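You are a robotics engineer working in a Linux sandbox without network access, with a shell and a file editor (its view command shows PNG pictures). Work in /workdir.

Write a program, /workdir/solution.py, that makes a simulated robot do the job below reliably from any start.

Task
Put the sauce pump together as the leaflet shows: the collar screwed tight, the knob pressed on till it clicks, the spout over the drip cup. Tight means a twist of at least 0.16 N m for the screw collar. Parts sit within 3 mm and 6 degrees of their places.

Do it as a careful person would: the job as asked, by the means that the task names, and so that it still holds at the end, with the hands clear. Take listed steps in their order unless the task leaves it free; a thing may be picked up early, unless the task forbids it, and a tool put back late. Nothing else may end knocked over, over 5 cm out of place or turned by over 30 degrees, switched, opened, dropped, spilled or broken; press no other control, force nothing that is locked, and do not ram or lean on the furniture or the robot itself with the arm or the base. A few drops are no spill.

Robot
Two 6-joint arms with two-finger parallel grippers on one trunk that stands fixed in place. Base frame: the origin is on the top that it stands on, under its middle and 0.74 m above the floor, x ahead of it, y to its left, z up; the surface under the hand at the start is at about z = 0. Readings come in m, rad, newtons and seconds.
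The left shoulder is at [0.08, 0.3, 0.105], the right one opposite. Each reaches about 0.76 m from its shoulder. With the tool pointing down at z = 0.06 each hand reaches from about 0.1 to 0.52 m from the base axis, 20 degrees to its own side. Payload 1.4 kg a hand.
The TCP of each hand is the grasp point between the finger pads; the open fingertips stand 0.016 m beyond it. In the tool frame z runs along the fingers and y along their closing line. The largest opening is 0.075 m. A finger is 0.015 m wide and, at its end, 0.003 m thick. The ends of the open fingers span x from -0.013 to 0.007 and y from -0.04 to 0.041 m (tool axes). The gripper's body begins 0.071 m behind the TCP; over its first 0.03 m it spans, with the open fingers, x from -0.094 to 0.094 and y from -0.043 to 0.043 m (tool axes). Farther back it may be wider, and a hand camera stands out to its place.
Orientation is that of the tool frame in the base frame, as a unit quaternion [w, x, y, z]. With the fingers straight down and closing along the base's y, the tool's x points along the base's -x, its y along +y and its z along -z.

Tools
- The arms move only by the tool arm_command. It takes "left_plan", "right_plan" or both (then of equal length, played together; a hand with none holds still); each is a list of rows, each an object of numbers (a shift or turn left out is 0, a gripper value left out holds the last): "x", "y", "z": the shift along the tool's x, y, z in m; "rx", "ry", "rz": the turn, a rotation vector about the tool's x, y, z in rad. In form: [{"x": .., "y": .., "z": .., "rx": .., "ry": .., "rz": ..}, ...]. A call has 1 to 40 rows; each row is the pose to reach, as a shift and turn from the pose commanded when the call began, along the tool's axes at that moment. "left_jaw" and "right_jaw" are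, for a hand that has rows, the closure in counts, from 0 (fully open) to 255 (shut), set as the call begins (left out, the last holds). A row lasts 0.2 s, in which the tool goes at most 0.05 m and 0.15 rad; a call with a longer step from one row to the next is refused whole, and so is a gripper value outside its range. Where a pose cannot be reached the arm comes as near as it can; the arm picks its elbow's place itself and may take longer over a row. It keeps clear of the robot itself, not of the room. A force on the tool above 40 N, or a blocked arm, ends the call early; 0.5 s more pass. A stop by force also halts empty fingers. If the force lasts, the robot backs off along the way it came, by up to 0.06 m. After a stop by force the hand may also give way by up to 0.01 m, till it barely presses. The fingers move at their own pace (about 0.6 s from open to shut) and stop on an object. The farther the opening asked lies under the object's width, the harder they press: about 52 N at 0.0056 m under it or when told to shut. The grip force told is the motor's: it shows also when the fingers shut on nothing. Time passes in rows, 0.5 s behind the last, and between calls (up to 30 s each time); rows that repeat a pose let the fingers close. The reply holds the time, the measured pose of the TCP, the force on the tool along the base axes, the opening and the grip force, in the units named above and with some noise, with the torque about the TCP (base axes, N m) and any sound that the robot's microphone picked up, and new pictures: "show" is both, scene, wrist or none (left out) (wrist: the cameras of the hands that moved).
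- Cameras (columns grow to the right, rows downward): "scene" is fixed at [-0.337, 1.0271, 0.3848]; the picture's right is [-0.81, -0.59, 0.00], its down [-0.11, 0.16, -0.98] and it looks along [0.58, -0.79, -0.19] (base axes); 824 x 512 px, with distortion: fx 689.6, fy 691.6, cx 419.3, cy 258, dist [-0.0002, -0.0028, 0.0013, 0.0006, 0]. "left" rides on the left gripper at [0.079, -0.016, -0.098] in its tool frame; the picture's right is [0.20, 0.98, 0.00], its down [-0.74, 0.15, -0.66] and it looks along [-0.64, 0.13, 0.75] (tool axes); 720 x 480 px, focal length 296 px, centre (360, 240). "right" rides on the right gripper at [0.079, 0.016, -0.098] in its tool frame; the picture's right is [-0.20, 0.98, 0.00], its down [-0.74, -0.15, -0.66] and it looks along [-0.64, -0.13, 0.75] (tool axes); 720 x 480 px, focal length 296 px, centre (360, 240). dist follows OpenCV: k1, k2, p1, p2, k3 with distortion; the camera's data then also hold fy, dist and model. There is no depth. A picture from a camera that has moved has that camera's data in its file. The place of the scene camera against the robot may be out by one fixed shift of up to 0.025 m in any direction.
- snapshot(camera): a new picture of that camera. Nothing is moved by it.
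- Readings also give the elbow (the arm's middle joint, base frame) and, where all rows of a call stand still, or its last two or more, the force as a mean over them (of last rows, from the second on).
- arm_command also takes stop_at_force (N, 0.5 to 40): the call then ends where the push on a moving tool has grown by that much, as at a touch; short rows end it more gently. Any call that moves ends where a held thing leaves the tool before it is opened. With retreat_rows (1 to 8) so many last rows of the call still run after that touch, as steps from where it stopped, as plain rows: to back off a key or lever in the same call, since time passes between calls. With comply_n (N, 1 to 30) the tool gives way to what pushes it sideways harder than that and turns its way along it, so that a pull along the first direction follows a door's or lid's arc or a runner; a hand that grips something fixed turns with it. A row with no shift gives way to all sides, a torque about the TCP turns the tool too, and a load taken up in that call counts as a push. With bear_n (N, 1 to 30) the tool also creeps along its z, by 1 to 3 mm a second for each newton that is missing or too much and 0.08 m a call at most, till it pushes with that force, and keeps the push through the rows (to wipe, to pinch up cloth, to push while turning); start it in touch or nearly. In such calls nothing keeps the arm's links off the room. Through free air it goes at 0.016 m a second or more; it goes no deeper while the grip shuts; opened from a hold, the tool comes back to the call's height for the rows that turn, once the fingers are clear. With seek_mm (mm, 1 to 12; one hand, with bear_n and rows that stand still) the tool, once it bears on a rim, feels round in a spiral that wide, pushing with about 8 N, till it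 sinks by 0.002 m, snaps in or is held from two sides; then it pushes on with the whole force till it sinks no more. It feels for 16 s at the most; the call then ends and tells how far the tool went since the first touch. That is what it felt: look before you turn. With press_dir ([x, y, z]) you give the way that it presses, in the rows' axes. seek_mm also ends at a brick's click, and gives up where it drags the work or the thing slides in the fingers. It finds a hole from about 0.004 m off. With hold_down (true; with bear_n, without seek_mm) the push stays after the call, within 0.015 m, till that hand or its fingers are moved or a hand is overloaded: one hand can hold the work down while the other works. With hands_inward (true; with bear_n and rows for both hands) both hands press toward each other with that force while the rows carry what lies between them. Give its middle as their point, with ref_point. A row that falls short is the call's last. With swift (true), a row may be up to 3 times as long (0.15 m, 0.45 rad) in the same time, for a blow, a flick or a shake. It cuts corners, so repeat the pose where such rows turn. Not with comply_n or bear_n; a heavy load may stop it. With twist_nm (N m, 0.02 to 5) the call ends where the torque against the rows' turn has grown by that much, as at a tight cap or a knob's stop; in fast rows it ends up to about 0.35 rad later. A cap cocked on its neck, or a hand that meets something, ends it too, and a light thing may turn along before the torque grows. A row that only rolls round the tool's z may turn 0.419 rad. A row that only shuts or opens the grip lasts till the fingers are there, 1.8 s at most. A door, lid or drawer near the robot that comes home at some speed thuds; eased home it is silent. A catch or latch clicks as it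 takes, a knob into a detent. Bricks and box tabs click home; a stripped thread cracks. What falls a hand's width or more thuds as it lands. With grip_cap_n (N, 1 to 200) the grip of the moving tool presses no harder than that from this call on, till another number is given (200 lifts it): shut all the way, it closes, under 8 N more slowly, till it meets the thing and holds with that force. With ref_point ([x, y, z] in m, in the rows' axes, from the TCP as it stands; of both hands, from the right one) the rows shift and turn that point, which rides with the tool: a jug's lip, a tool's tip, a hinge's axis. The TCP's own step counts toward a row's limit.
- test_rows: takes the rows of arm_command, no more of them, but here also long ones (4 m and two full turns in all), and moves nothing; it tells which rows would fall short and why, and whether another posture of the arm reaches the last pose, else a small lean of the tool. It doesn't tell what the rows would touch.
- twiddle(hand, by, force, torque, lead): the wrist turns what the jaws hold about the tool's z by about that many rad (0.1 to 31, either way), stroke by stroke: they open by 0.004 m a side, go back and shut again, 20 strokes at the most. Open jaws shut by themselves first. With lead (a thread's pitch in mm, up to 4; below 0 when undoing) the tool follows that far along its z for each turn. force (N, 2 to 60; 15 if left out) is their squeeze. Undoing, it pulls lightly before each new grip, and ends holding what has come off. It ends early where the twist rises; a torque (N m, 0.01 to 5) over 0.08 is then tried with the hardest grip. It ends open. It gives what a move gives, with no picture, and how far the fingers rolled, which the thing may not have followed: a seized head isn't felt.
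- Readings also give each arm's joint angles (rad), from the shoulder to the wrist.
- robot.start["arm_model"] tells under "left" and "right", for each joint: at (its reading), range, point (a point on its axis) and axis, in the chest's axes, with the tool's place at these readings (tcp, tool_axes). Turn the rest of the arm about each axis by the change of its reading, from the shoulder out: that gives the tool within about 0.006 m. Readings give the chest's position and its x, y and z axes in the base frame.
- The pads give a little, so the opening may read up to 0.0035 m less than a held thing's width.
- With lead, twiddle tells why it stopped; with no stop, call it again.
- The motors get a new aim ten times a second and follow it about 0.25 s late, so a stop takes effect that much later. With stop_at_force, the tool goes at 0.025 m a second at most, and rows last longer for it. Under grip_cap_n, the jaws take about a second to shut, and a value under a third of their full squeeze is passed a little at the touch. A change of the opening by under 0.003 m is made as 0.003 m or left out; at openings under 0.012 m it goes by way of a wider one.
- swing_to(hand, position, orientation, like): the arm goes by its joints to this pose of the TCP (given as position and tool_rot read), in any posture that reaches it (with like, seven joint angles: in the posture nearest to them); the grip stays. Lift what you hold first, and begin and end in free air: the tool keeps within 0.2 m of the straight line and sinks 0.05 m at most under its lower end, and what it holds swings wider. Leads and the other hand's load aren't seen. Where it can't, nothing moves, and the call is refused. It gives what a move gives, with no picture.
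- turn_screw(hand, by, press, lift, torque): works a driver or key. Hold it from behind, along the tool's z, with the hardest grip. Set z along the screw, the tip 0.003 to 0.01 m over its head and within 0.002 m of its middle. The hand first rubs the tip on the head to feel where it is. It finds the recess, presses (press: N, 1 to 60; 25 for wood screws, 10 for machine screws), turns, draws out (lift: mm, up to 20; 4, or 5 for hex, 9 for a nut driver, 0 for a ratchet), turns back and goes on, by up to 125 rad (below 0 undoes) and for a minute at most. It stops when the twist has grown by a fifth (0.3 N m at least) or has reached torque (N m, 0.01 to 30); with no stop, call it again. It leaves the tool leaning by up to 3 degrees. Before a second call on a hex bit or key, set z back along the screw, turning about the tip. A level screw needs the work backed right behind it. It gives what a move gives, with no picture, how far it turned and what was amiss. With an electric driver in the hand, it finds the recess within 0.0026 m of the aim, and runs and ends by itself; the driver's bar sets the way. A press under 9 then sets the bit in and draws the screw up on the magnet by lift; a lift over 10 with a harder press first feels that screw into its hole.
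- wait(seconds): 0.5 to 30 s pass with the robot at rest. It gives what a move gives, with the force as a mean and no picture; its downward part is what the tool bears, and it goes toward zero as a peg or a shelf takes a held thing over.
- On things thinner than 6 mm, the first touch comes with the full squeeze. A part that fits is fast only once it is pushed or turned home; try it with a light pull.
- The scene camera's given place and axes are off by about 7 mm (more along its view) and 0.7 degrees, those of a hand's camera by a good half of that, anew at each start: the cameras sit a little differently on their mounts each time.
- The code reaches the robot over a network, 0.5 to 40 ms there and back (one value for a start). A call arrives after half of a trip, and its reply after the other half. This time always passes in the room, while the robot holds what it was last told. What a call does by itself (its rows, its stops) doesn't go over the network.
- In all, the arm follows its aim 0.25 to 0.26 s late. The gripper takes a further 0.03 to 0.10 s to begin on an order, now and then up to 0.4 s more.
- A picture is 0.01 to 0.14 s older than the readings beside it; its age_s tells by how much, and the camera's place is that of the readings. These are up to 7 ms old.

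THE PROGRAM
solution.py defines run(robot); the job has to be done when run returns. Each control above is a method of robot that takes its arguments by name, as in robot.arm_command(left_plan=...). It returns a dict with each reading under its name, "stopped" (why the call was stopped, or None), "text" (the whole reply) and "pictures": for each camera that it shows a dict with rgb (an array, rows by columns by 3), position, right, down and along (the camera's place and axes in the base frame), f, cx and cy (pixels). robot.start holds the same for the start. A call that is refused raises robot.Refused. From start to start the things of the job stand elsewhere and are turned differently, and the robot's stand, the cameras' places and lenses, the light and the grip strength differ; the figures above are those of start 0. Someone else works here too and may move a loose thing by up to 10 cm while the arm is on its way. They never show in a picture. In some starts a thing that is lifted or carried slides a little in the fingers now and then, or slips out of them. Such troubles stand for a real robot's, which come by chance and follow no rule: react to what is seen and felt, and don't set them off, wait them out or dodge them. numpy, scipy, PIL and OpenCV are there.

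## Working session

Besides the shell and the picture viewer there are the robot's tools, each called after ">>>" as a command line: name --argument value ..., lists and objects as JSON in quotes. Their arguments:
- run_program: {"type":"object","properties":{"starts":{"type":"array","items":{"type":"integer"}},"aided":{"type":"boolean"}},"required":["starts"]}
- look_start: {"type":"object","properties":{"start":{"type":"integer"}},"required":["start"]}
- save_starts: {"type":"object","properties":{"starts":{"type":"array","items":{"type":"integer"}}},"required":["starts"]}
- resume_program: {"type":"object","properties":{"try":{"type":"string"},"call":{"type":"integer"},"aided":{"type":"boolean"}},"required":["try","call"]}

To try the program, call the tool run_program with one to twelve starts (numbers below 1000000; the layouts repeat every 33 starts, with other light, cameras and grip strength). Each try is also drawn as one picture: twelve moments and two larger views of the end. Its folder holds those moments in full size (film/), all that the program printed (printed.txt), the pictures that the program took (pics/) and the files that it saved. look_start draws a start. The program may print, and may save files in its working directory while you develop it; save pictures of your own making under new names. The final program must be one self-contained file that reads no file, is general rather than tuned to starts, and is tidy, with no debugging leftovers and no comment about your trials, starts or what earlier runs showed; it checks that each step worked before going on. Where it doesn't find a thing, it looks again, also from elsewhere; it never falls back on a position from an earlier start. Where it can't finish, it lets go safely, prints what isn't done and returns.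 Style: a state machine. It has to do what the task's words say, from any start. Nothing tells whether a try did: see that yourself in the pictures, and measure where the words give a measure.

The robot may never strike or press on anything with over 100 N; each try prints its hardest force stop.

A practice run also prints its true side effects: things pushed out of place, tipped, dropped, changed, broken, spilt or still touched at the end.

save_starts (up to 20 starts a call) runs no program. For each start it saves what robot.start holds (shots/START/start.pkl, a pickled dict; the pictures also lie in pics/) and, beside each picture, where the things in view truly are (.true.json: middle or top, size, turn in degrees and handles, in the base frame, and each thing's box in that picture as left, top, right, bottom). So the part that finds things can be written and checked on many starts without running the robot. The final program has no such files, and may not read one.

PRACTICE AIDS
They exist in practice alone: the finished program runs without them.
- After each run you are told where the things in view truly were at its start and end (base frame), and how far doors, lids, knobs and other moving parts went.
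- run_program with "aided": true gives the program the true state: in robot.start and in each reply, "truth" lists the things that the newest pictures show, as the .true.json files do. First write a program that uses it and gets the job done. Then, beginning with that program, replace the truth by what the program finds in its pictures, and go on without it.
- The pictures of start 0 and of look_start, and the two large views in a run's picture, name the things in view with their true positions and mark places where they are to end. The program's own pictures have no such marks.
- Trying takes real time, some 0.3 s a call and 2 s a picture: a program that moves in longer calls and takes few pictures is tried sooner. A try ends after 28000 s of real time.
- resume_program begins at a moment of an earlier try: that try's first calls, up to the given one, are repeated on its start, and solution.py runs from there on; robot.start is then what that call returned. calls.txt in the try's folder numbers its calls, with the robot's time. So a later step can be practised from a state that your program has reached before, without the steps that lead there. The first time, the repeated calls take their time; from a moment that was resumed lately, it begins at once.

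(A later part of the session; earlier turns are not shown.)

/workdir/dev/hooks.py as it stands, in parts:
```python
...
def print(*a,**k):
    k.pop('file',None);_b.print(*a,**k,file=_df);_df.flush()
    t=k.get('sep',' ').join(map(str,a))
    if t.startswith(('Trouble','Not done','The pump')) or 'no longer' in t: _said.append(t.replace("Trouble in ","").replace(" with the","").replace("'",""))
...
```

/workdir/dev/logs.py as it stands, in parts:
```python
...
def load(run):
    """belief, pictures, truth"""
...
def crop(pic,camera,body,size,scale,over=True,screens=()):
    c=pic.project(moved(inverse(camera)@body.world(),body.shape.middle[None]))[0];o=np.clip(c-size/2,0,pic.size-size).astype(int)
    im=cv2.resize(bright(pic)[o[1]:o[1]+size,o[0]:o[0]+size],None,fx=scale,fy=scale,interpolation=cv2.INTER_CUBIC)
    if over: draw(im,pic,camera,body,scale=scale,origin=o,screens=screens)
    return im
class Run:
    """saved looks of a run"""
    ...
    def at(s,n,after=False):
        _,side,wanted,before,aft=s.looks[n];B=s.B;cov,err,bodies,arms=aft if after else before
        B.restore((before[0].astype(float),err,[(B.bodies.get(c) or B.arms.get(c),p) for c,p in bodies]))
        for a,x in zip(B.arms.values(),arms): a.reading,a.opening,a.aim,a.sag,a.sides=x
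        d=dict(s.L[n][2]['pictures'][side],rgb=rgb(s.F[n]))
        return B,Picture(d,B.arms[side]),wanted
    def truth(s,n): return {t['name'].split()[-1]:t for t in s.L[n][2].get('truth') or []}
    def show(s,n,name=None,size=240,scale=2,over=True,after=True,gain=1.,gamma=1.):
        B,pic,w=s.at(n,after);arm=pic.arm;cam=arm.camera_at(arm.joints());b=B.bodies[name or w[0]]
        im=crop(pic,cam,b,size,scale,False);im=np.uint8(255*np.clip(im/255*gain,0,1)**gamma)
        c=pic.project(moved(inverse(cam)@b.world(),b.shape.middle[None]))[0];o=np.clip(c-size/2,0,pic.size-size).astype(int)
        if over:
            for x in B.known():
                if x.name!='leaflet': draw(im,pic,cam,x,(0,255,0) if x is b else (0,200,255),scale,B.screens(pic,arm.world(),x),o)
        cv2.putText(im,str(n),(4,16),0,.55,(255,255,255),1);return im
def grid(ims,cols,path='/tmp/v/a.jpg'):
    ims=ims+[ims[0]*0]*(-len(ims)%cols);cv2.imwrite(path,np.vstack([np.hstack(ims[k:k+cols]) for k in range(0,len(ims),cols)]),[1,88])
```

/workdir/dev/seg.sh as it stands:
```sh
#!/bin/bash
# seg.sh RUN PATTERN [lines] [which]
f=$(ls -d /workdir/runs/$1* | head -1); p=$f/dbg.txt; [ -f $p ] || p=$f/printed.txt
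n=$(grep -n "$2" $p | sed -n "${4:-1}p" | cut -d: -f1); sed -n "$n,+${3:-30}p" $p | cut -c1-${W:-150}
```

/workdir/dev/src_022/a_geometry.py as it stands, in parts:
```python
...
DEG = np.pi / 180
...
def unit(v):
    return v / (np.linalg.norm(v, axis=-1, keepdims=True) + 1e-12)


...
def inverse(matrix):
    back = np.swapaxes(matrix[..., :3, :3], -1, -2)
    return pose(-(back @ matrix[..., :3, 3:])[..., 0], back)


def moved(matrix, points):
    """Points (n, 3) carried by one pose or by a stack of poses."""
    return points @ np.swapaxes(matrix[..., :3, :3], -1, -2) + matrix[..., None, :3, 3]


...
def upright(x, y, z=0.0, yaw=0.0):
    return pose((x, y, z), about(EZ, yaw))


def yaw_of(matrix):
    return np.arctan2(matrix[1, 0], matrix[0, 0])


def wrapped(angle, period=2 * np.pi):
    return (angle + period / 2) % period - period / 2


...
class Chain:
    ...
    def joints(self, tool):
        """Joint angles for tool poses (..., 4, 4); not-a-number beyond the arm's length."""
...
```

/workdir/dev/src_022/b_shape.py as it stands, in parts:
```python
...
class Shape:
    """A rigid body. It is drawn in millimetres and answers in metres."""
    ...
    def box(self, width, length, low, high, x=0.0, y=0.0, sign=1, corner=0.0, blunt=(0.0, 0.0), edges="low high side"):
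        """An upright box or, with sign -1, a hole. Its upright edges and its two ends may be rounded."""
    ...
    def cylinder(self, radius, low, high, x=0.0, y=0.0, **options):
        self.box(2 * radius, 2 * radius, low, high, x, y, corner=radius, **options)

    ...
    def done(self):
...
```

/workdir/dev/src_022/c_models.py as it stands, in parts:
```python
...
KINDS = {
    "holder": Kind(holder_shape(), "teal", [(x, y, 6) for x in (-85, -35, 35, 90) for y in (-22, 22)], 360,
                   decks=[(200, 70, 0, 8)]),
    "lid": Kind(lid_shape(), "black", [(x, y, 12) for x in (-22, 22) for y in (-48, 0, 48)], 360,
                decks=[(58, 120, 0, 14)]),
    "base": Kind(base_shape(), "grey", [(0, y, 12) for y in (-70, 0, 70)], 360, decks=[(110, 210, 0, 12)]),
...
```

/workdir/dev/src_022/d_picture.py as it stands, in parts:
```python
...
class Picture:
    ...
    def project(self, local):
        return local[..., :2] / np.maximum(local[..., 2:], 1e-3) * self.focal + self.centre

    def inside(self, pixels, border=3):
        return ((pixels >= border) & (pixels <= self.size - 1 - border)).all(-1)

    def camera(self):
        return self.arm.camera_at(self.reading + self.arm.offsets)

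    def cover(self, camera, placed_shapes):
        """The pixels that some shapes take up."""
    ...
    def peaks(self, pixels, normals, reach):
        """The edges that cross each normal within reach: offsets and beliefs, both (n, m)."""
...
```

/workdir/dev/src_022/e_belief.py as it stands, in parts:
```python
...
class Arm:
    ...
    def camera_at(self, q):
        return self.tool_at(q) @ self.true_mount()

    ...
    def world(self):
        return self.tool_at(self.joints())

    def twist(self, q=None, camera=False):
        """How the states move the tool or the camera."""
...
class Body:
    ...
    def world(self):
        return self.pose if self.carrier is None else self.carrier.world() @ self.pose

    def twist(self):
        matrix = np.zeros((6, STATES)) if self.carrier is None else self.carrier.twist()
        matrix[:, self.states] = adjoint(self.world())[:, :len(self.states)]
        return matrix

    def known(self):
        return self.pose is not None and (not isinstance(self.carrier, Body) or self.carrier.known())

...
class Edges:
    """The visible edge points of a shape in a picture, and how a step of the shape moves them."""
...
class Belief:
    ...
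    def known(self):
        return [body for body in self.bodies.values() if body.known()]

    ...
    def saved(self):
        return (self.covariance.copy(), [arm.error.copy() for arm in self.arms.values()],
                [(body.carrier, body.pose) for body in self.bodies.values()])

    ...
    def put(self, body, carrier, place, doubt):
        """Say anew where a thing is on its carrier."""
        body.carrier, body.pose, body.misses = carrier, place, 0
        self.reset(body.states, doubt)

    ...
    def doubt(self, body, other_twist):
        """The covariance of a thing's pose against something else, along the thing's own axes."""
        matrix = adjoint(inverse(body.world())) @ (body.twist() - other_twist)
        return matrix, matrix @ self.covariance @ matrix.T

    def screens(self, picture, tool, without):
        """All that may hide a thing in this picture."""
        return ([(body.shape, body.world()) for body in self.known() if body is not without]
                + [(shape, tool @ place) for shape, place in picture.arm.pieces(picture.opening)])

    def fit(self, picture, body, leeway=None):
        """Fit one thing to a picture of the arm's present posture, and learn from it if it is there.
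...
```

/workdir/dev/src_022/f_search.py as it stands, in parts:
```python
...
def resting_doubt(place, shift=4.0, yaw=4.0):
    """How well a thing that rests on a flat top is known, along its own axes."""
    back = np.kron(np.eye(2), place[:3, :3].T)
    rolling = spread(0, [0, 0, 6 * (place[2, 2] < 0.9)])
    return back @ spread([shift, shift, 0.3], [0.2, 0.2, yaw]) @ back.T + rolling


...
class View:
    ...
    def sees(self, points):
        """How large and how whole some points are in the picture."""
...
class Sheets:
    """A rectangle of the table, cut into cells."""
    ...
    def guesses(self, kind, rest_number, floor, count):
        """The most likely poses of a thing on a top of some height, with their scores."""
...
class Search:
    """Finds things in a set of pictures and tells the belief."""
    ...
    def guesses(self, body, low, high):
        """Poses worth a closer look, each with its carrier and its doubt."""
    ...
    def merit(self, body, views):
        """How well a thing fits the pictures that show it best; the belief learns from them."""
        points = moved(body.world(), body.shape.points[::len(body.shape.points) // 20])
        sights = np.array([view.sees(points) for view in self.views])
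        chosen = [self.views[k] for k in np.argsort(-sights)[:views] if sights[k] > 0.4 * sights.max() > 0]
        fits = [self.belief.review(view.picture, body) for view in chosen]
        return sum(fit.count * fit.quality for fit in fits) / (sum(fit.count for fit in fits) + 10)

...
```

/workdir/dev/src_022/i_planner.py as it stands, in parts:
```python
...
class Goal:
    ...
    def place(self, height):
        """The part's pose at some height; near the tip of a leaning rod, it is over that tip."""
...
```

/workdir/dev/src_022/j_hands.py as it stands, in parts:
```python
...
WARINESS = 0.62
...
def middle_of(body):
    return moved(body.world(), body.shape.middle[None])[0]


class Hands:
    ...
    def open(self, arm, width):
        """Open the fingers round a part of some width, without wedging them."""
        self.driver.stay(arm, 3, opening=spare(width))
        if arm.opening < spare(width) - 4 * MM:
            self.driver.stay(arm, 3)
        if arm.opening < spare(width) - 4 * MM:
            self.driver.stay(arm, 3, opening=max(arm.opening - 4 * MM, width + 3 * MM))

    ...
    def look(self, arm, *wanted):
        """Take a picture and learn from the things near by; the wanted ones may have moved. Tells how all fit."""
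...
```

```bash
cd /workdir; W=170 dev/seg.sh 022_start10 "lid is in place" 62; grep -n "barrel\|examined\|held" runs/022_start10/dbg.txt | cut -c1-150 | head -30
```

```text
The lid is in place.
307 #214 resume
307 #214 choose
  barrel left cost 1.8 tilt 22 relay False
307 #214 approach
   align [ 0.31  0.29 -0.1 ] 0.2 bar0.35/339
314 #219 grasp
   at grip [-1.08 -0.05 -0.95] [ 0.19 -0.35  0.05] bar0.38/392
   opening 46.2 of 48.0 49.3
317 #222 lift
   held [-0.69 -0.32  1.62  0.04  0.18 -0.42] bar0.35/363 hold 0.33/0.33
319 #224 carry
323 #227 insert
   align [-0.65 -1.56 -1.45] 0.6 bar0.37/367 bas0.33/105 jar0.73/48 lid0.43/279 hold 0.35/0.36
   align [0.14 0.47 0.55] 0.4 bar0.38/361 bas0.34/109 jar0.73/48 lid0.45/292 hold 0.35/0.38
   to 87.5: 87.5 [ 0.73 -0.35] [-0.35 -0.18  0.19] 1.1 N
   to 83.5: 83.3 [ 0.79 -0.59] [-0.34 -0.19  0.19] 1.0 N
   seen 83.2 bar0.38/368 bas0.37/117 jar0.75/52 lid0.36/310 spr0.53/75
   to 16.0: 16.5 [ 0.91 -1.77] [-0.07 -0.24 -0.09] -0.1 N
   to 14.0: 14.0 [-0.69 -0.77] [-0.15  0.16  0.05] 0.2 N
   to 11.5: 13.4 [ 0.1  -1.35] [-0.19  0.06  0.05] 3.1 N
   to 9.4: 12.9 [ 0.34 -2.01] [-0.4  -0.13  0.  ] 6.9 N
   to 19.0: 21.7 [-0.15 -2.95] [-0.65 -0.15 -0.04] -3.5 N
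   to 16.0: 17.4 [ 1.37 -0.18] [ 0.08 -0.32 -0.05] -1.5 N
   to 14.0: 14.3 [ 0.1  -1.54] [-0.03  0.13 -0.16] -3.2 N
   to 11.5: 13.0 [ 0.14 -2.33] [-0.01  0.09 -0.3 ] 3.9 N
   to 9.0: 12.4 [ 0.59 -2.53] [-0.05 -0.02 -0.29] 8.7 N
   to 19.0: 18.5 [-0.6  -1.27] [ 0.14  0.41 -0.26] -1.0 N
   to 16.0: 16.4 [ 0.5 -0.7] [-0.04  0.   -0.17] 0.2 N
   to 14.0: 15.1 [ 0.07 -0.7 ] [0.1  0.04 0.11] -0.1 N
   to 11.5: 13.4 [ 0.39 -1.16] [0.13 0.02 0.03] 1.8 N
   to 9.4: 12.5 [ 0.96 -0.99] [0.12 0.02 0.04] 7.2 N
   to 19.0: 21.4 [ 1.03 -0.57] [-0.05 -0.03  0.16] -4.2 N
   to 16.0: 16.5 [0.51 0.3 ] [0.12 0.04 0.07] 0.5 N
   to 14.0: 14.7 [-0.7  -0.67] [0.1  0.05 0.1 ] -0.5 N
   to 11.5: 13.4 [-0.53 -1.25] [ 0.02 -0.19 -0.02] 2.5 N
   to 9.4: 13.2 [-0.46 -1.8 ] [-0.14 -0.27 -0.06] 4.7 N
   to 19.0: 20.3 [-0.8  -2.64] [-0.38 -0.29 -0.18] -3.7 N
   to 16.0: 17.4 [ 0.83 -0.01] [ 0.04 -0.26  0.17] -0.2 N
   to 14.0: 14.3 [0.86 0.1 ] [-0.01 -0.1   0.08] 0.1 N
   to 11.5: 13.6 [ 1.31 -0.29] [-0.15 -0.16  0.08] 4.0 N
   to 9.6: 13.1 [ 2.02 -0.24] [-0.21 -0.25  0.2 ] 6.9 N
   to 19.0: 21.0 [ 2.16 -0.09] [-0.01 -0.49  0.02] -3.6 N
   to 16.0: 16.8 [ 0.46 -0.81] [-0.09 -0.1   0.18] -0.0 N
   to 14.0: 14.9 [-0.25 -0.79] [-0.01 -0.06 -0.06] -0.5 N
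   to 11.5: 13.3 [-0.79 -1.34] [-0.15 -0.15 -0.23] 3.4 N
   to 9.3: 12.9 [-1.05 -2.37] [-0.34 -0.35 -0.38] 4.7 N
   to 19.0: 20.1 [-0.99 -2.23] [-0.5  -0.4  -0.39] -3.8 N
   to 16.0: 16.9 [-0.39 -0.88] [-0.11  0.13 -0.16] -0.3 N
   to 14.0: 14.1 [ 1.02 -0.78] [ 0.1  -0.08 -0.08] -3.6 N
   to 11.5: 13.3 [ 1.17 -0.67] [ 0.24 -0.02 -0.06] 2.3 N
   to 9.3: 12.8 [ 1.88 -0.9 ] [ 0.02 -0.17  0.06] 10.4 N
   to 19.0: 19.3 [ 1.38 -0.02] [ 0.18 -0.09  0.13] -3.2 N
   to 16.0: 16.2 [ 0.52 -0.65] [ 0.11  0.02 -0.09] 0.2 N
   to 14.0: 15.3 [ 0.46 -0.27] [-0.03 -0.04  0.18] -0.7 N
   to 11.5: 14.3 [ 0.88 -0.87] [-0.03 -0.05  0.17] -0.1 N
   to 10.3: 12.9 [ 1.27 -1.36] [-0.09 -0.15  0.28] 0.0 N
   to 8.9: 12.5 [ 1.29 -1.36] [-0.09 -0.16  0.27] 8.0 N
   to 19.0: 20.8 [ 1.36 -0.75] [ 0.09 -0.39  0.16] -3.8 N
Trouble in 'insert' with the barrel: it does not go in
427 #284 take_up
   examined 0.34/0.35 [-0.19 -0.18  0.13 -0.28  0.23 -1.1 ]
440 #295 resume
13:   held [-0.12 -0.15 -0.33 -0.35  0.27  0.28] cup0.59/141 bas0.45/239 bar0.64/49 kno0.44/67 hold 0.70/0.70
39:   held [-0.41  0.72  1.28 -0.09  0.22 -0.21] jar0.63/345 lid0.63/380 hold 0.59/0.59
74:   held [ 0.03 -1.51  1.11 -0.2   0.14 -0.15] lid0.53/396 bas0.43/168 spr0.28/180 hold 0.71/0.71
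94:   held [-0.19 -1.51 -0.34 -0.17  0.35  0.02] lid0.60/370 bar0.51/209 spr0.43/24 hold 0.81/0.81
109:  barrel left cost 1.8 tilt 22 relay False
116:   held [-0.69 -0.32  1.62  0.04  0.18 -0.42] bar0.35/363 hold 0.33/0.33
165:Trouble in 'insert' with the barrel: it does not go in
167:   examined 0.34/0.35 [-0.19 -0.18  0.13 -0.28  0.23 -1.1 ]
218:Trouble in 'insert' with the barrel: it does not go in
220:   examined 0.19/0.35 [ 2.96 -0.19  4.59  0.06  2.09 -0.03]
234:  barrel left cost 1.7 tilt 23 relay False
241:   held [-1.74  1.27 -0.99  0.63  0.89 -0.29] bar0.41/372 jar0.64/35 lid0.71/258 hold 0.39/0.39
290:Trouble in 'insert' with the barrel: it does not go in
292:   examined 0.36/0.37 [-0.26 -0.12  0.03 -0.24  0.84 -1.16]
341:Trouble in 'insert' with the barrel: it does not go in
343:Trouble in 'take_up' with the barrel: stopped in row 11 (left hand): the held thing left the tool; the commanded pose is now the measured one
348:  found barrel [ -6.74 -25.18  20.26] [-0.77 -0.63  0.1 ]
351:  barrel right cost 3.4 tilt 40 relay False
358:   held [-0.78 -1.48 -0.23 -0.22 -0.28 -0.2 ] bar0.47/329 col0.57/158 kno0.46/37 hold 0.46/0.46
377:The barrel is in place.
388:   held [0.03 0.78 0.89 0.34 0.65 1.3 ] bal0.68/20 spr0.27/186 hold 0.49/0.53
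408:   held [ 1.19 -0.34  1.07 -0.13 -0.81  0.21] spr0.36/100 bas0.36/412 jar0.50/66 lid0.48/54 cup0.61/108 hold 0.28/0.28
436:   held [-0.03  0.12  0.74  0.04 -0.29 -0.06] plu0.66/116 hold 0.54/0.54
462:   held [ 0.07  0.11  0.06  0.23  0.01 -0.37] col0.46/104 kno0.40/69 hold 0.58/0.60
546:   held [-0.38 -0.1   0.47 -0.22 -0.21  2.9 ] rin0.53/74 hol0.52/109 hold 0.56/0.56
571:   held [-0.09 -0.43  0.94 -0.02 -0.07 -1.44] kno0.60/78 bas0.54/53 hold 0.63/0.64
607:   held [ 1.38  0.72  0.37  0.43 -0.51 -0.13] spo0.41/194 hol0.26/388 hold 0.38/0.38
628:   held [ 1.   -1.04  1.18 -0.74 -0.66 -0.79] spo0.47/194 hol0.37/172 hold 0.44/0.44
658:    barrel [ 0.35 -0.06  1.12  0.24  0.2  -0.04]
```

```bash
cd /workdir/dev; cat > t_true.py <<'E'
from logs import *
# t_true.py RUN part carrier n0 n1 : belief against truth
R=Run(sys.argv[1]);name,car=sys.argv[2:4];n0,n1=map(int,sys.argv[4:6]);last={}
for n in range(0,n1):
    last.update(R.truth(n))
    if n in R.looks and n>=n0:
        T=R.truth(n);B,pic,w=R.at(n,True);out=[]
        for x in (name,car):
            if x in T:
                b=B.bodies[x];t=T[x];m=middle_of(b)
                out.append('%s true %s yaw %.0f tilt %.0f | err %s yaw %.1f'%(x[:3],np.array(t['centre'])*1e3,t['yaw'],t['tilt'],((m-t['centre'])*1e3).round(1),wrapped(yaw_of(b.world())-t['yaw']*DEG,b.kind.period or 1e-9)/DEG))
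        print(n,' || '.join(out))
E
python t_true.py 022_start10 barrel lid 210 262; python - <<'E'
from logs import *
R=Run('022_start10');print(R.truth(226))
E
```

```text
214 bar true [225. 257.  52.] yaw 118 tilt 0 | err [1.1 0.8 0.1] yaw -28.1 || lid true [313.  40. 112.] yaw 87 tilt 0 | err [-1.1 -0.6 -0. ] yaw -0.1
217 bar true [225. 257.  52.] yaw 118 tilt 0 | err [1.1 0.8 0.1] yaw -28.1 || lid true [313.  40. 112.] yaw 87 tilt 0 | err [-1.1 -0.5  0. ] yaw -0.1
219 bar true [225. 257.  52.] yaw 118 tilt 0 | err [1.1 0.8 0.1] yaw -28.1 || lid true [313.  40. 112.] yaw 87 tilt 0 | err [-1.1 -0.6  0. ] yaw -0.1
221 bar true [225. 257.  52.] yaw 118 tilt 0 | err [1.1 0.8 0.1] yaw -28.1 || lid true [313.  40. 112.] yaw 87 tilt 0 | err [-1.1 -0.5  0. ] yaw -0.1
224 bar true [222. 257.  69.] yaw 120 tilt 1 | err [0.9 1.1 0.4] yaw -30.3 || lid true [313.  40. 112.] yaw 87 tilt 0 | err [-1.  -0.5 -0. ] yaw -0.1
227 bar true [291.  44. 209.] yaw 117 tilt 0 | err [-0.2 -0.7 -0. ] yaw -30.0 || lid true [313.  40. 112.] yaw 87 tilt 0 | err [-0.8 -0.4 -0.1] yaw -0.2
230 bar true [289.  41. 175.] yaw 117 tilt 0 | err [ 0.9 -1.3  0.2] yaw -29.9 || lid true [313.  40. 112.] yaw 87 tilt 0 | err [-0.9 -0.4 -0.2] yaw -0.1
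232 bar true [290.  42. 177.] yaw 116 tilt 0 | err [ 0.4 -0.4  0.2] yaw -28.8 || lid true [313.  40. 112.] yaw 87 tilt 0 | err [-0.9 -0.4 -0.2] yaw -0.0
235 bar true [290.  42. 168.] yaw 116 tilt 0 | err [ 0.6 -1.7 -0. ] yaw -29.1 || lid true [313.  40. 112.] yaw 87 tilt 0 | err [-1.3 -1.  -0.1] yaw -0.1
237 bar true [290.  40. 101.] yaw 116 tilt 0 | err [ 0.9 -1.2 -0.7] yaw -28.9 || lid true [313.  40. 112.] yaw 87 tilt 0 | err [-1.  -1.2 -0.2] yaw -0.0
243 bar true [289.  41. 103.] yaw 116 tilt 0 | err [ 1.2 -2.  -1.3] yaw -28.9 || lid true [312.  40. 112.] yaw 87 tilt 0 | err [ 0.1 -1.5 -0.4] yaw -0.0
249 bar true [289.  40. 101.] yaw 116 tilt 0 | err [ 1.1 -1.4 -0.6] yaw -29.0 || lid true [312.  39. 112.] yaw 87 tilt 0 | err [ 0.2 -0.7 -0.4] yaw 0.2
255 bar true [289.  42. 102.] yaw 117 tilt 0 | err [ 0.5 -1.2 -1.2] yaw -29.5 || lid true [312.  39. 112.] yaw 87 tilt 0 | err [ 0.2 -0.9 -0.5] yaw 0.2
261 bar true [290.  41. 103.] yaw 118 tilt 0 | err [ 0.3 -0.9 -0.9] yaw -28.5 || lid true [311.  39. 112.] yaw 87 tilt 0 | err [-0.1 -1.2 -0.6] yaw 0.2
{'base': {'name': 'pump base', 'centre': [0.342, 0.039, 0.019], 'size': [0.11, 0.21, 0.037], 'yaw': 88.0, 'tilt': 0, 'foot_top_z': [0.0, 0.037]}, 'jar': {'name': 'sauce jar', 'centre': [0.312, 0.04, 0.063], 'size': [0.058, 0.12, 0.1], 'yaw': -93.0, 'tilt': 0, 'foot_top_z': [0.013, 0.113]}, 'cup': {'name': 'drip cup', 'centre': [0.408, 0.037, 0.023], 'size': [0.058, 0.05, 0.02], 'yaw': -92.0, 'tilt': 0, 'foot_top_z': [0.013, 0.033]}, 'lid': {'name': 'pump lid', 'centre': [0.313, 0.04, 0.112], 'size': [0.058, 0.12, 0.014], 'yaw': 87.0, 'tilt': 0, 'foot_top_z': [0.105, 0.119]}, 'barrel': {'name': 'pump barrel', 'centre': [0.291, 0.044, 0.209], 'size': [0.048, 0.048, 0.104], 'yaw': 117.0, 'tilt': 0, 'foot_top_z': [0.157, 0.261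]}, 'ball': {'name': 'valve ball', 'centre': [0.464, 0.165, 0.008], 'size': [0.016, 0.016, 0.016], 'yaw': 14.0, 'tilt': 0, 'foot_top_z': [0.0, 0.016]}, 'spring': {'name': 'pump spring', 'centre': [0.42, 0.135, 0.031], 'size': [0.024, 0.024, 0.062], 'yaw': -14.0, 'tilt': 0, 'foot_top_z': [0.0, 0.062]}, 'plunger': {'name': 'pump plunger', 'centre': [0.519, -0.239, 0.043], 'size': [0.024, 0.024, 0.085], 'yaw': 122.0, 'tilt': 0, 'foot_top_z': [0.0, 0.085]}, 'ring': {'name': 'portion ring', 'centre': [0.398, -0.38, 0.007], 'size': [0.026, 0.026, 0.014], 'yaw': -154.0, 'tilt': 0, 'foot_top_z': [0.0, 0.014]}, 'spout': {'name': 'pump spout', 'centre': [0.38, -0.292, 0.077], 'size': [0.026, 0.087, 0.14], 'yaw': -94.0, 'tilt': 2, 'foot_top_z': [0.006, 0.149]}, 'collar': {'name': 'screw collar', 'centre': [0.135, -0.235, 0.009], 'size': [0.042, 0.042, 0.018], 'yaw': -93.0, 'tilt': 0, 'foot_top_z': [0.0, 0.018]}, 'knob': {'name': 'pump knob', 'centre': [0.178, -0.098, 0.014], 'size': [0.04, 0.04, 0.028], 'yaw': -76.0, 'tilt': 0, 'foot_top_z': [0.0, 0.028]}, 'holder': {'name': 'drying holder', 'centre': [0.401, -0.218, 0.029], 'size': [0.2, 0.07, 0.058], 'yaw': -92.0, 'tilt': 0, 'foot_top_z': [0.0, 0.058]}, 'leaflet': {'name': 'leaflet', 'centre': [0.602, 0.073, 0.133], 'size': [0.42, 0.193, 0.265], 'yaw': -89.0, 'tilt': 0, 'foot_top_z': [0.0, 0.265]}}
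```

```bash
cd /workdir/dev; cat > x.py <<'E'
from logs import *
ims=[]
R=Run('022_start10')
for n in (217,219,224,232): ims.append(R.show(n,'barrel',200,1.6,over=False))
R=Run('022_start8');ns=[n for n in R.looks if R.looks[n][2]==['barrel']][:4];print(ns)
for n in ns: ims.append(R.show(n,'barrel',200,1.6,over=False))
grid(ims,4)
for s in (3,10,14,8,25,19):
    R=Run(f'022_start{s}');ns=[n for n in R.looks if R.looks[n][2]==['barrel']][:4];o=[]
    for n in ns:
        B,_,_=R.at(n,True);T=R.truth(n)
        if 'barrel' in T: o.append(round(wrapped(yaw_of(B.bodies['barrel'].world())/DEG-T['barrel']['yaw'],90),1))
    print(s,o)
E
python x.py
```

```text
[221, 223, 225, 230]
3 [np.float64(0.0), np.float64(0.1), np.float64(0.8), np.float64(0.2)]
10 [np.float64(-28.1), np.float64(-28.1), np.float64(-30.3), np.float64(-29.9)]
14 [np.float64(-0.4), np.float64(-0.6), np.float64(-0.9), np.float64(-0.6)]
8 [np.float64(-20.1), np.float64(-20.3), np.float64(-20.4), np.float64(-20.2)]
25 [np.float64(0.2), np.float64(0.2), np.float64(0.3), np.float64(0.5)]
19 [np.float64(0.1), np.float64(0.1), np.float64(-0.2), np.float64(-0.1)]
```

View /tmp/v/a.jpg

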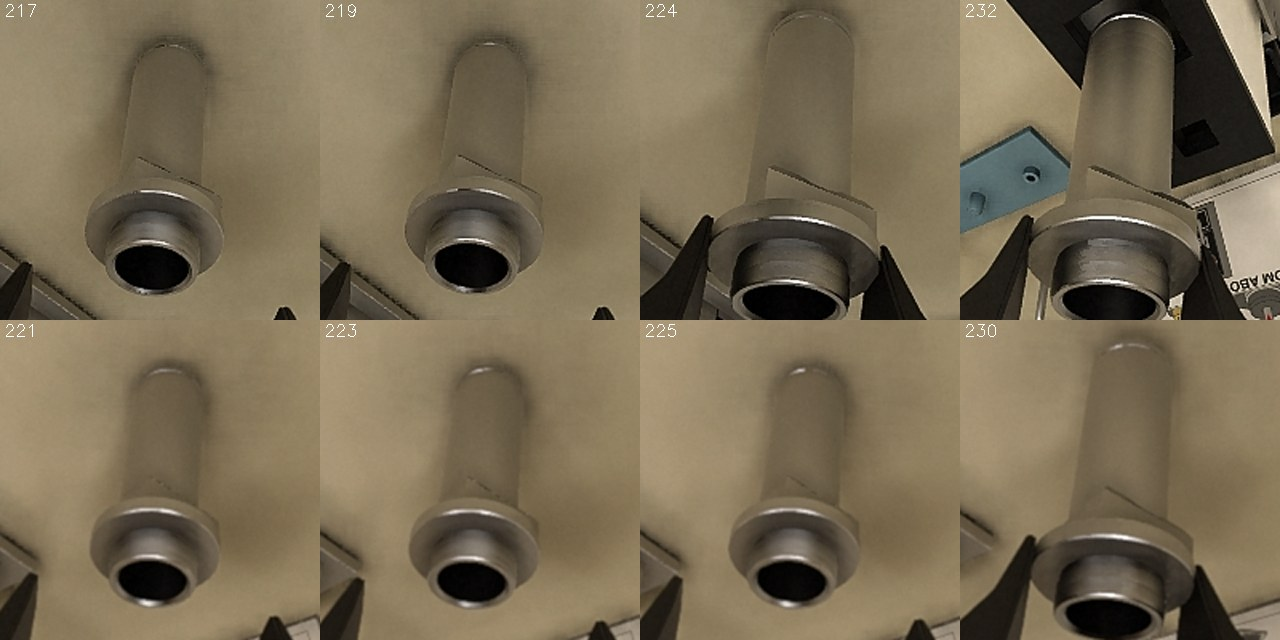

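```bash
cd /workdir/dev; cat > t_key.py <<'E'
from logs import *
KEY=Shape();KEY.box(33,33,76,86,edges="low side");KEY.done()
rnd=Shape();rnd.cylinder(15.6,0,76);rnd.cylinder(24,86,92);rnd.cylinder(15.5,92,104);rnd.done()
A=np.arange(-45,45,3)
def scores(B,pic,b):
    arm=pic.arm;cam=arm.camera_at(arm.joints());scr=B.screens(pic,arm.world(),b)+[(rnd,b.world())];out=[]
    for a in A:
        e=Edges(pic,cam,KEY,b.world()@upright(0,0,0,a*DEG),scr,1.5)
        if e.count<3: out.append(0);continue
        off,bel=pic.peaks(e.pixels,e.normals,3)
        out.append(((bel*np.exp(-.5*(off/1.2)**2)).max(1)-.15).sum())
    return np.array(out)
for run in sys.argv[1:]:
    R=Run(run);o=[];k=0
    for n in R.looks:
        B,_,_=R.at(n,True) if R.looks[n][2]==['barrel'] or dict(zip(KINDS,R.looks[n][4][2]))['barrel'][0] in('left','right') else (None,0,0)
        if B is None: continue
        b=B.bodies['barrel'];T=R.truth(n)
        if b.carrier is B.bodies['lid'] or k>5: break
        if 'barrel' not in T: continue
        B,pic,_=R.at(n,True);s=scores(B,pic,b);true=wrapped(T['barrel']['yaw']-yaw_of(b.world())/DEG,90);k+=1
        far=np.abs(wrapped(A-A[s.argmax()],90))>10
        o.append('%s%d:%.0f/%.0f'%('H' if b.carrier else '',wrapped(A[s.argmax()]-true,90),s.max(),s[far].max()))
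    print(run,' '.join(o),flush=True)
E
python t_key.py 022_start{10,8,3,14,25,19} 020_start{10,8,3,14,25,19}
```

```text
022_start10 -1:21/13 -1:22/13 H0:23/18 H0:22/15 H0:20/14 H1:18/15
022_start8 -5:17/12 -5:16/14 0:18/14 H0:17/13 H1:20/14 H0:19/15
022_start3 0:33/10 0:32/10 H0:33/7 H3:22/7 H0:29/10 H3:24/8
022_start14 0:26/10 0:26/8 H0:24/7 H0:25/10 H0:20/10 H0:19/10
022_start25 0:20/10 0:19/9 H0:22/9 H0:12/9 H0:16/6 H0:16/9
022_start19 0:26/13 0:28/11 H0:30/10 H0:29/11 H0:28/14 H0:27/9
020_start10 0:23/15 0:25/15 0:24/17 H0:31/16 H0:27/11 H0:24/13
020_start8 0:19/14 0:17/13 H9:14/12 H0:24/8 H0:30/14 H0:28/12
020_start3 0:31/8 0:30/7 H0:32/6 H0:26/8 H0:29/7 H0:28/7
020_start14 0:21/9 0:27/12 H0:23/7 H0:24/8 H0:20/12 H0:23/9
020_start25 -1:21/13 -1:20/12 H-1:24/19 H17:13/12 H16:14/12 H17:13/13
020_start19 
```

```bash
cd /workdir/dev; cat > x.py <<'E'
from logs import *
ims=[]
R=Run('022_start14');ns=sorted(R.looks)[-2:]
for n in ns: ims+= [R.show(n,'collar',110,2.9,over=False,gamma=.7),R.show(n,'collar',110,2.9,gamma=.7)]
R=Run('022_start25');n=max(R.looks);print(n,[ (k,R.looks[k][2]) for k in sorted(R.looks)[-8:]])
ims+=[R.show(n,'spring',320,1,over=False)[:319,:319],R.show(n,'spring',320,1)[:319,:319]]
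B,_,_=R.at(n);print(B.bodies['spring'].world(),R.truth(n).get('spring'))
R=Run('022_start3');ims+=[R.show(538,'ring',320,1,over=False)[:319,:319],R.show(538,'ring',320,1)[:319,:319]]
grid(ims,4)
E
python x.py; grep -n "missing\|found\|Trouble\|cost" ../runs/022_start25/dbg.txt | head -20
```

```text
434 [(407, ['spring']), (411, ['spring']), (415, ['spring']), (420, ['spring']), (424, ['spring']), (427, ['spring']), (432, ['spring']), (434, ['spring'])]
[[-1.    0.   -0.08  0.43]
 [ 0.08  0.   -1.   -0.17]
 [ 0.   -1.   -0.    0.02]
 [ 0.    0.    0.    1.  ]] {'name': 'pump spring', 'centre': [0.431, -0.032, 0.031], 'size': [0.024, 0.024, 0.062], 'yaw': 174.0, 'tilt': 0, 'foot_top_z': [0.0, 0.062]}
3:  missing ['spring']
5:  missing ['spring']
8:  cup right cost 0.6 tilt 0 relay False
31:  jar left cost 0.1 tilt 8 relay False
33:Trouble in 'approach' with the jar: the jar is not where it was
37:  found jar [ 5.28 97.63 50.12] [-0.  0.  1.]
40:  jar left cost 0.7 tilt 30 relay False
66:  lid left cost 2.6 tilt 30 relay False
88:  barrel left cost 1.8 tilt 22 relay False
116:  ball right cost 1.6 tilt 23 relay False
138:Trouble in 'resume' with the spring: it is not found
140:  missing []
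143:  spring left cost 3.9 tilt 53 relay False
145:Trouble in 'approach' with the spring: the spring is not where it was
151:  spring left cost 4.7 tilt 53 relay False
153:Trouble in 'approach' with the spring: the spring is not where it was
159:  spring left cost 4.6 tilt 53 relay False
161:Trouble in 'approach' with the spring: the spring is not where it was
167:  spring right cost 5.7 tilt 15 relay False
169:Trouble in 'approach' with the spring: the spring is not where it was
```

View /tmp/v/a.jpg

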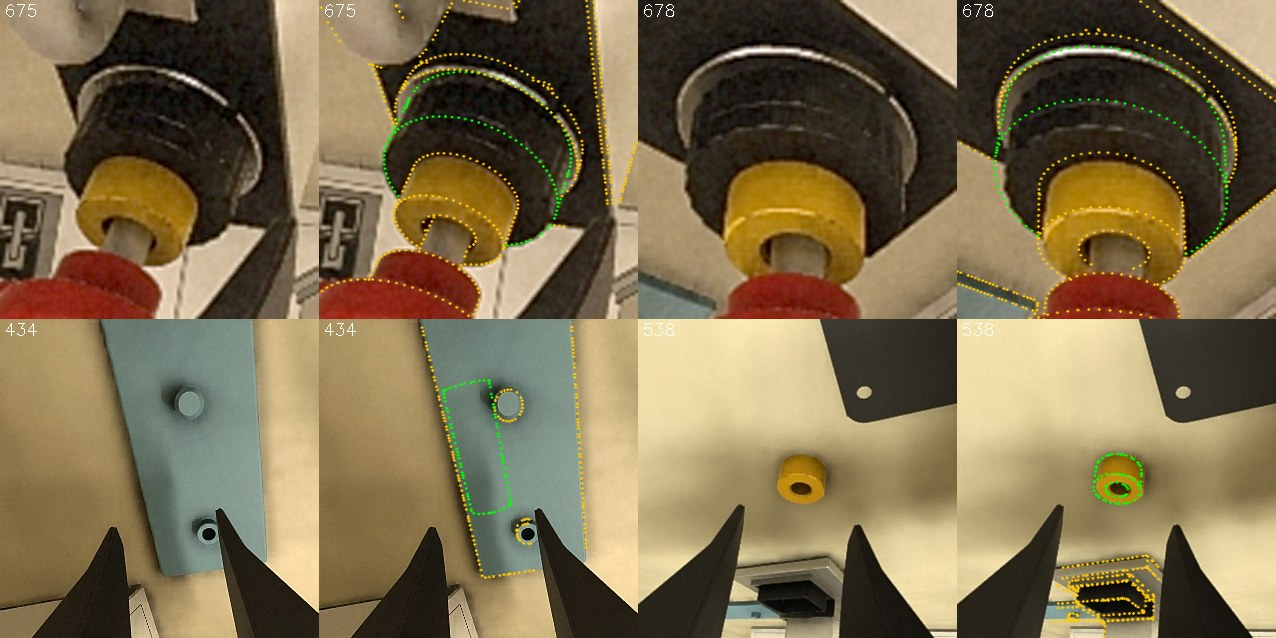

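```bash
cd /workdir/dev; cat >> logs.py <<'E'
def states(run):
    f=open(glob.glob(f'/workdir/runs/{run}*')[0]+'/states.pkl','rb');out=[]
    while True:
        try: out.append(pickle.load(f))
        except EOFError: return out
def survey_pics(R,upto):
    ns=[n for n in sorted(R.looks) if n<=upto];P=[R.at(n,True)[1] for n in ns];return ns,P
def restore(B,st):
    _,err,bodies,arms=st['B'];B.restore((st['cov'],err,[(B.bodies.get(c) or B.arms.get(c),p) for c,p in bodies]))
    for a,x in zip(B.arms.values(),arms): a.reading,a.opening,a.aim,a.sag,a.sides=x
E
cat > x.py <<'E'
from logs import *
R=Run('022_start3');B,pic,w=R.at(538);b=B.bodies['ring'];print(np.sqrt(np.diag(B.doubt(b,pic.arm.twist(camera=True))[1]))*1e3)
f=B.fit(pic,b,resting_doubt(b.world(),6,6));print('ring',f.quality,f.count,f.step*1e3,(middle_of(b)-R.truth(538)['ring']['centre'])*1e3)
R=Run('022_start25');st=states('022_start25')[0];ns,P=survey_pics(R,st['n']);B=R.B;restore(B,st);P=P[-40:]
S=Search(B,P);b=B.bodies['spring'];base=B.bodies['base'].world()[:2,3]
low,high=np.maximum(base-.55,(-.15,-.85)),np.minimum(base+.55,(.8,.85))
for k in (0,1): print([(round(float(s),2),(p[:2,3]*1e3).round().tolist()) for s,p in Sheets(S.views,low,high).guesses(b.kind,k,0,8)])
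sv=B.saved();p=upright(.431,-.032);B.put(b,None,p,resting_doubt(p));print('true merit',S.merit(b,6));B.restore(sv)
B.put(b,None,p,resting_doubt(p));pts=moved(p,b.shape.points[::10]);o=np.argsort([-v.sees(pts) for v in S.views])[:8]
grid([crop(S.views[k].picture,S.views[k].camera,b,106,3,False) for k in o],4)
E
python x.py
```

```text
[ 0.62  0.83  0.76  4.93  4.26 69.97]
ring 0.46375756783502653 97.05 [ 0.45  0.02 -0.06  1.21 -1.15  0.48] [ 0.56  2.57 -0.44]
[(0.45, [-12.0, 36.0]), (0.41, [-144.0, -114.0]), (0.36, [45.0, -6.0]), (0.35, [432.0, -33.0]), (0.33, [-102.0, -315.0]), (0.32, [-96.0, -330.0]), (0.32, [-105.0, -87.0]), (0.32, [-57.0, -9.0])]
[(0.66, [-98.0, -100.0]), (0.63, [-139.0, -338.0]), (0.62, [33.0, -39.0]), (0.48, [90.0, -351.0]), (0.48, [-32.0, 20.0]), (0.45, [717.0, 506.0]), (0.45, [762.0, -125.0]), (0.45, [783.0, -206.0])]
true merit 0.3676468056931606
```

View /tmp/v/a.jpg

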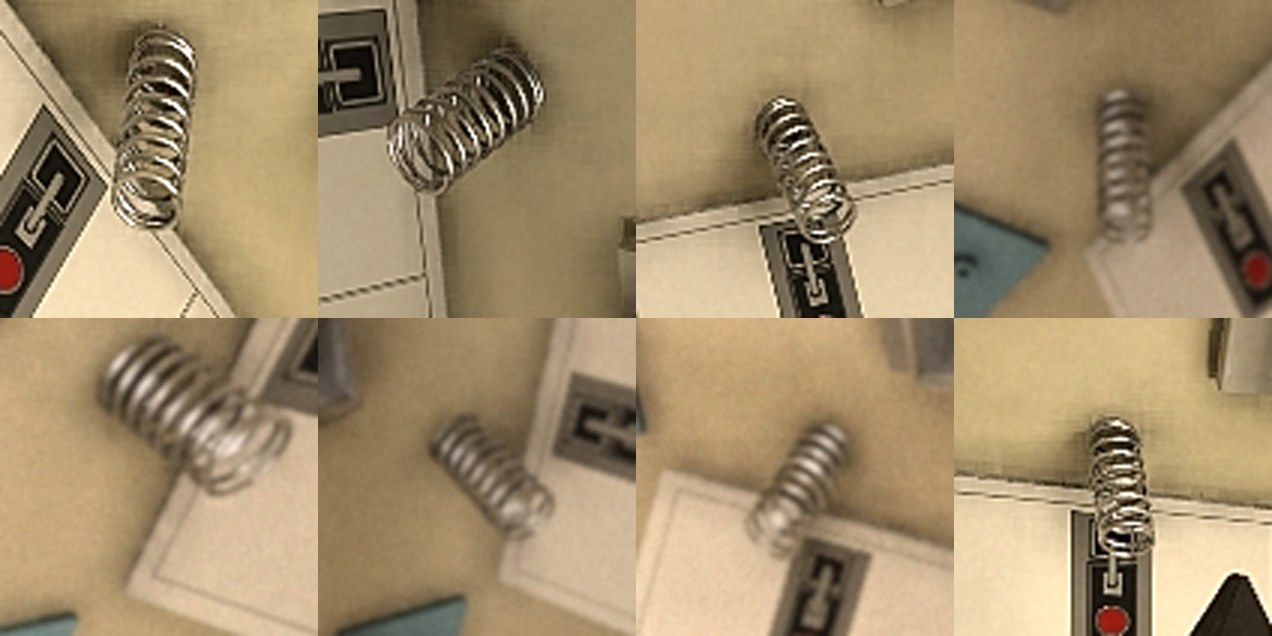

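```bash
cd /workdir/dev; cat >> logs.py <<'E'
def relook(R,n,verbose=True):
    B,pic,w=R.at(n);H=Hands.__new__(Hands);H.belief=B;H.driver=type('D',(),{'picture':lambda s,a:pic})();H.wariness=WARINESS
    fit=B.fit
    def f(p,b,l=None):
        x=fit(p,b,l)
        if verbose and x.count: print('   ',b.name,'q %.2f n %.0f'%(x.quality,x.count),x.good,x.step*1e3)
        return x
    B.fit=f;fits=H.look(pic.arm,*[B.bodies[x] for x in w]);del B.fit;return B,pic,fits
E
cat > x.py <<'E'
from logs import *
R=Run('022_start3');relook(R,538)
E
python x.py
cat > t_coil.py <<'E'
from logs import *
def coils(pic,cam,place,screens=()):
    mask=pic.cover(cam,[(KINDS['spring'].shape,place)])*(pic.hand==0)
    px,ways=pic.edge_pixels;ins=mask[px[:,1],px[:,0]]>0
    ends=pic.project(moved(inverse(cam)@place,np.array([[0,0,0],[0,0,.062]])));ax=ends[1]-ends[0];L=np.linalg.norm(ax)
    z=(inverse(cam)@place@[0,0,.031,1])[2];width=.0226*pic.focal/z
    across=np.abs(ways[ins]@unit(ax))<.75
    return across.sum()/width,mask.sum()/(width*L+width**2*.5),z
for run in sys.argv[1:]:
    R=Run(run);st=states(run)[0];ns,P=survey_pics(R,st['n']);B=R.B;restore(B,st);b=B.bodies['spring']
    p=b.world() if b.known() else upright(.431,-.032)
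    o=[]
    for pic in P:
        cam=pic.camera();px=pic.project(moved(inverse(cam)@p,b.shape.middle[None]))
        if pic.inside(px,20)[0] and (inverse(cam)@p)[2,3]>.05:
            c=coils(pic,cam,p)
            if c[1]>.7 and c[2]<.45: o.append('%s%.0f/%.0f'%(pic.arm.side[0],c[0],c[2]*100))
    print(run,' '.join(o))
R=Run('022_start25')
for n in (407,411,415,420,424,427,432,434):
    B,pic,_=R.at(n);print(np.array(coils(pic,pic.camera(),B.bodies['spring'].world())),end=' ')
E
python t_coil.py 022_start{25,3,10,14,8,19}
```

```text
    cup q 0.47 n 79 True [ 1.78 -1.58  1.02  1.79  4.19 -3.96]
    ring q 0.11 n 104 False [-0.45 -0.53 -0.04 -1.36  1.37  0.32]
022_start25 l5/41 l6/42 l4/42 l8/36 l6/36 r4/38 r4/39 r7/34 r4/42 r7/29 r7/29 l7/37 l3/42 l19/28 r6/35 r6/39 r3/40
022_start3 l6/43 l7/35 l9/36 l7/41 r6/30 r5/28
022_start10 l11/30 l5/35 l7/33 l17/27 l2/42 l6/31 r6/43 r7/43 r7/41 r7/44
022_start14 l9/27 l3/35 l6/34 l6/27 l6/29 r10/30 r6/33 r5/33 r7/32 r6/35 r13/26
022_start8 r12/34 r16/28 r3/36 r6/34 r9/29 r10/26
022_start19 r6/37 r16/30 r7/35 r5/41 r4/44
[1.2  1.31 0.17] [0.19 0.97 0.32] [0.78 1.03 0.3 ] [1.17 1.33 0.17] [0.33 0.97 0.32] [0.13 0.96 0.3 ] [2.93 0.92 0.15] [2.43 0.91 0.16] 
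```

```bash
cd /workdir; for s in 8 14 19 10; do echo == $s; grep -B1 -A3 "Trouble.*\(slid\|left the tool\)" runs/022_start$s/dbg.txt | grep -v "^--\|resume$\|take_up$\|   to " | cut -c1-170; done; grep -h "peek" runs/022_start*/dbg.txt | cut -c1-120
```

```text
== 8
1132 #712 carry
Trouble in 'carry' with the barrel: stopped in row 9 (left hand): the held thing left the tool; the commanded pose is now the measured one
1136 #715 back_away
    bar0.23/350 jar0.62/53 lid0.36/187 hold 0.22/0.38
Trouble in 'carry' with the barrel: it seems to have slid in the fingers
Trouble in 'take_up' with the barrel: stopped in row 8 (left hand): the held thing left the tool; the commanded pose is now the measured one
1185 #756 back_away
    spr0.06/107 bas0.58/65 jar0.64/46 lid0.56/262 bar0.35/205 hold 0.04/0.15
Trouble in 'insert' with the spring: it seems to have slid in the fingers
   examined 0.05/0.16 [-3.97  0.56 -5.51  0.64 27.11 -1.17]
    spr0.15/85 hol0.52/75 jar0.73/38 lid0.43/279 bar0.38/169 hold 0.10/0.17
Trouble in 'insert' with the spring: it seems to have slid in the fingers
   examined 0.11/0.18 [-24.62   0.38  -4.02  -0.57  15.51  -0.15]
    spr0.00/37 jar0.66/34 lid0.61/334 bar0.20/185 hold -0.01/0.17
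Trouble in 'insert' with the spring: it seems to have slid in the fingers
   examined -0.07/0.30 [-0.26 -0.17 -3.92  0.67 -1.42 -1.3 ]
    spr0.11/90 jar0.69/45 lid0.61/336 bar0.21/173 hold 0.10/0.16
Trouble in 'insert' with the spring: it seems to have slid in the fingers
   examined 0.02/0.14 [14.95 -0.1   1.18  0.2  32.3   0.78]
    spr0.20/104 jar0.72/70 lid0.66/156 bar0.58/56 hold 0.15/0.24
Trouble in 'insert' with the spring: it seems to have slid in the fingers
   examined 0.15/0.23 [ 3.54 -0.24 -5.98  0.15  6.24  0.15]
== 14
    rin0.16/79 bas0.25/89 jar0.52/45 lid0.65/102 bar0.25/90 plu0.56/52 col0.26/143 hold 0.28/0.52
Trouble in 'insert' with the ring: it seems to have slid in the fingers
   examined 0.24/0.51 [-1.39  0.13  0.12  0.54  7.7  -0.93]
== 19
    cup0.27/151 bas0.45/718 hold 0.30/0.62
Trouble in 'carry' with the cup: it seems to have slid in the fingers
   examined 0.32/0.67 [ 2.32  0.08  1.54 -0.54 -5.55 -0.06]
    cup0.23/156 bas0.43/792 hold 0.38/0.67
Trouble in 'insert' with the cup: it seems to have slid in the fingers
   examined 0.38/0.72 [ 1.52 -0.16  1.54  0.17 -6.07  0.34]
    jar0.23/286 bas0.37/143 hold 0.23/0.40
Trouble in 'carry' with the jar: it seems to have slid in the fingers
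   examined 0.25/0.41 [ 1.91  0.21  2.74  0.14 -1.48  0.38]
== 10
Trouble in 'take_up' with the barrel: stopped in row 11 (left hand): the held thing left the tool; the commanded pose is now the measured one
859 #535 back_away
   peek {'red': 0.21, 'yellow': 0.0, 'teal': 0.0, 'black': 0.79, 'grey': 0.0, 'pale': 0.0} bas0.73/220 lid0.72/206 bar0.
   peek {'red': 0.04, 'yellow': 0.0, 'teal': 0.0, 'black': 0.9, 'grey': 0.05, 'pale': 0.01} bas0.64/246 lid0.78/232 bar0
   peek {'red': 0.46, 'yellow': 0.0, 'teal': 0.0, 'black': 0.54, 'grey': 0.0, 'pale': 0.0} bas0.59/144 lid0.74/155 bar0.
   peek {'red': 0.02, 'yellow': 0.0, 'teal': 0.0, 'black': 0.93, 'grey': 0.04, 'pale': 0.01} bas0.70/143 lid0.76/149 bar
   peek {'red': 0.57, 'yellow': 0.0, 'teal': 0.0, 'black': 0.43, 'grey': 0.0, 'pale': 0.0} bas0.85/86 hol0.41/363 lid0.8
   peek {'red': 0.01, 'yellow': 0.0, 'teal': 0.0, 'black': 0.96, 'grey': 0.03, 'pale': 0.0} bas0.61/133 hol0.40/30 lid0.
   peek {'red': 0.4, 'yellow': 0.0, 'teal': 0.0, 'black': 0.6, 'grey': 0.0, 'pale': 0.0} bas0.59/136 jar0.75/12 lid0.80/
   peek {'red': 0.28, 'yellow': 0.0, 'teal': 0.0, 'black': 0.72, 'grey': 0.0, 'pale': 0.0} bas0.73/141 lid0.72/161 bar0.
   peek {'red': 0.06, 'yellow': 0.0, 'teal': 0.0, 'black': 0.88, 'grey': 0.04, 'pale': 0.02} bas0.60/115 lid0.56/169 bar
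   peek {'red': 0.12, 'yellow': 0.0, 'teal': 0.0, 'black': 0.88, 'grey': 0.0, 'pale': 0.0} bas0.56/258 lid0.73/215 bar0.
   peek {'red': 0.1, 'yellow': 0.0, 'teal': 0.0, 'black': 0.84, 'grey': 0.05, 'pale': 0.01} bas0.31/29 lid0.73/94 bar0.4
```

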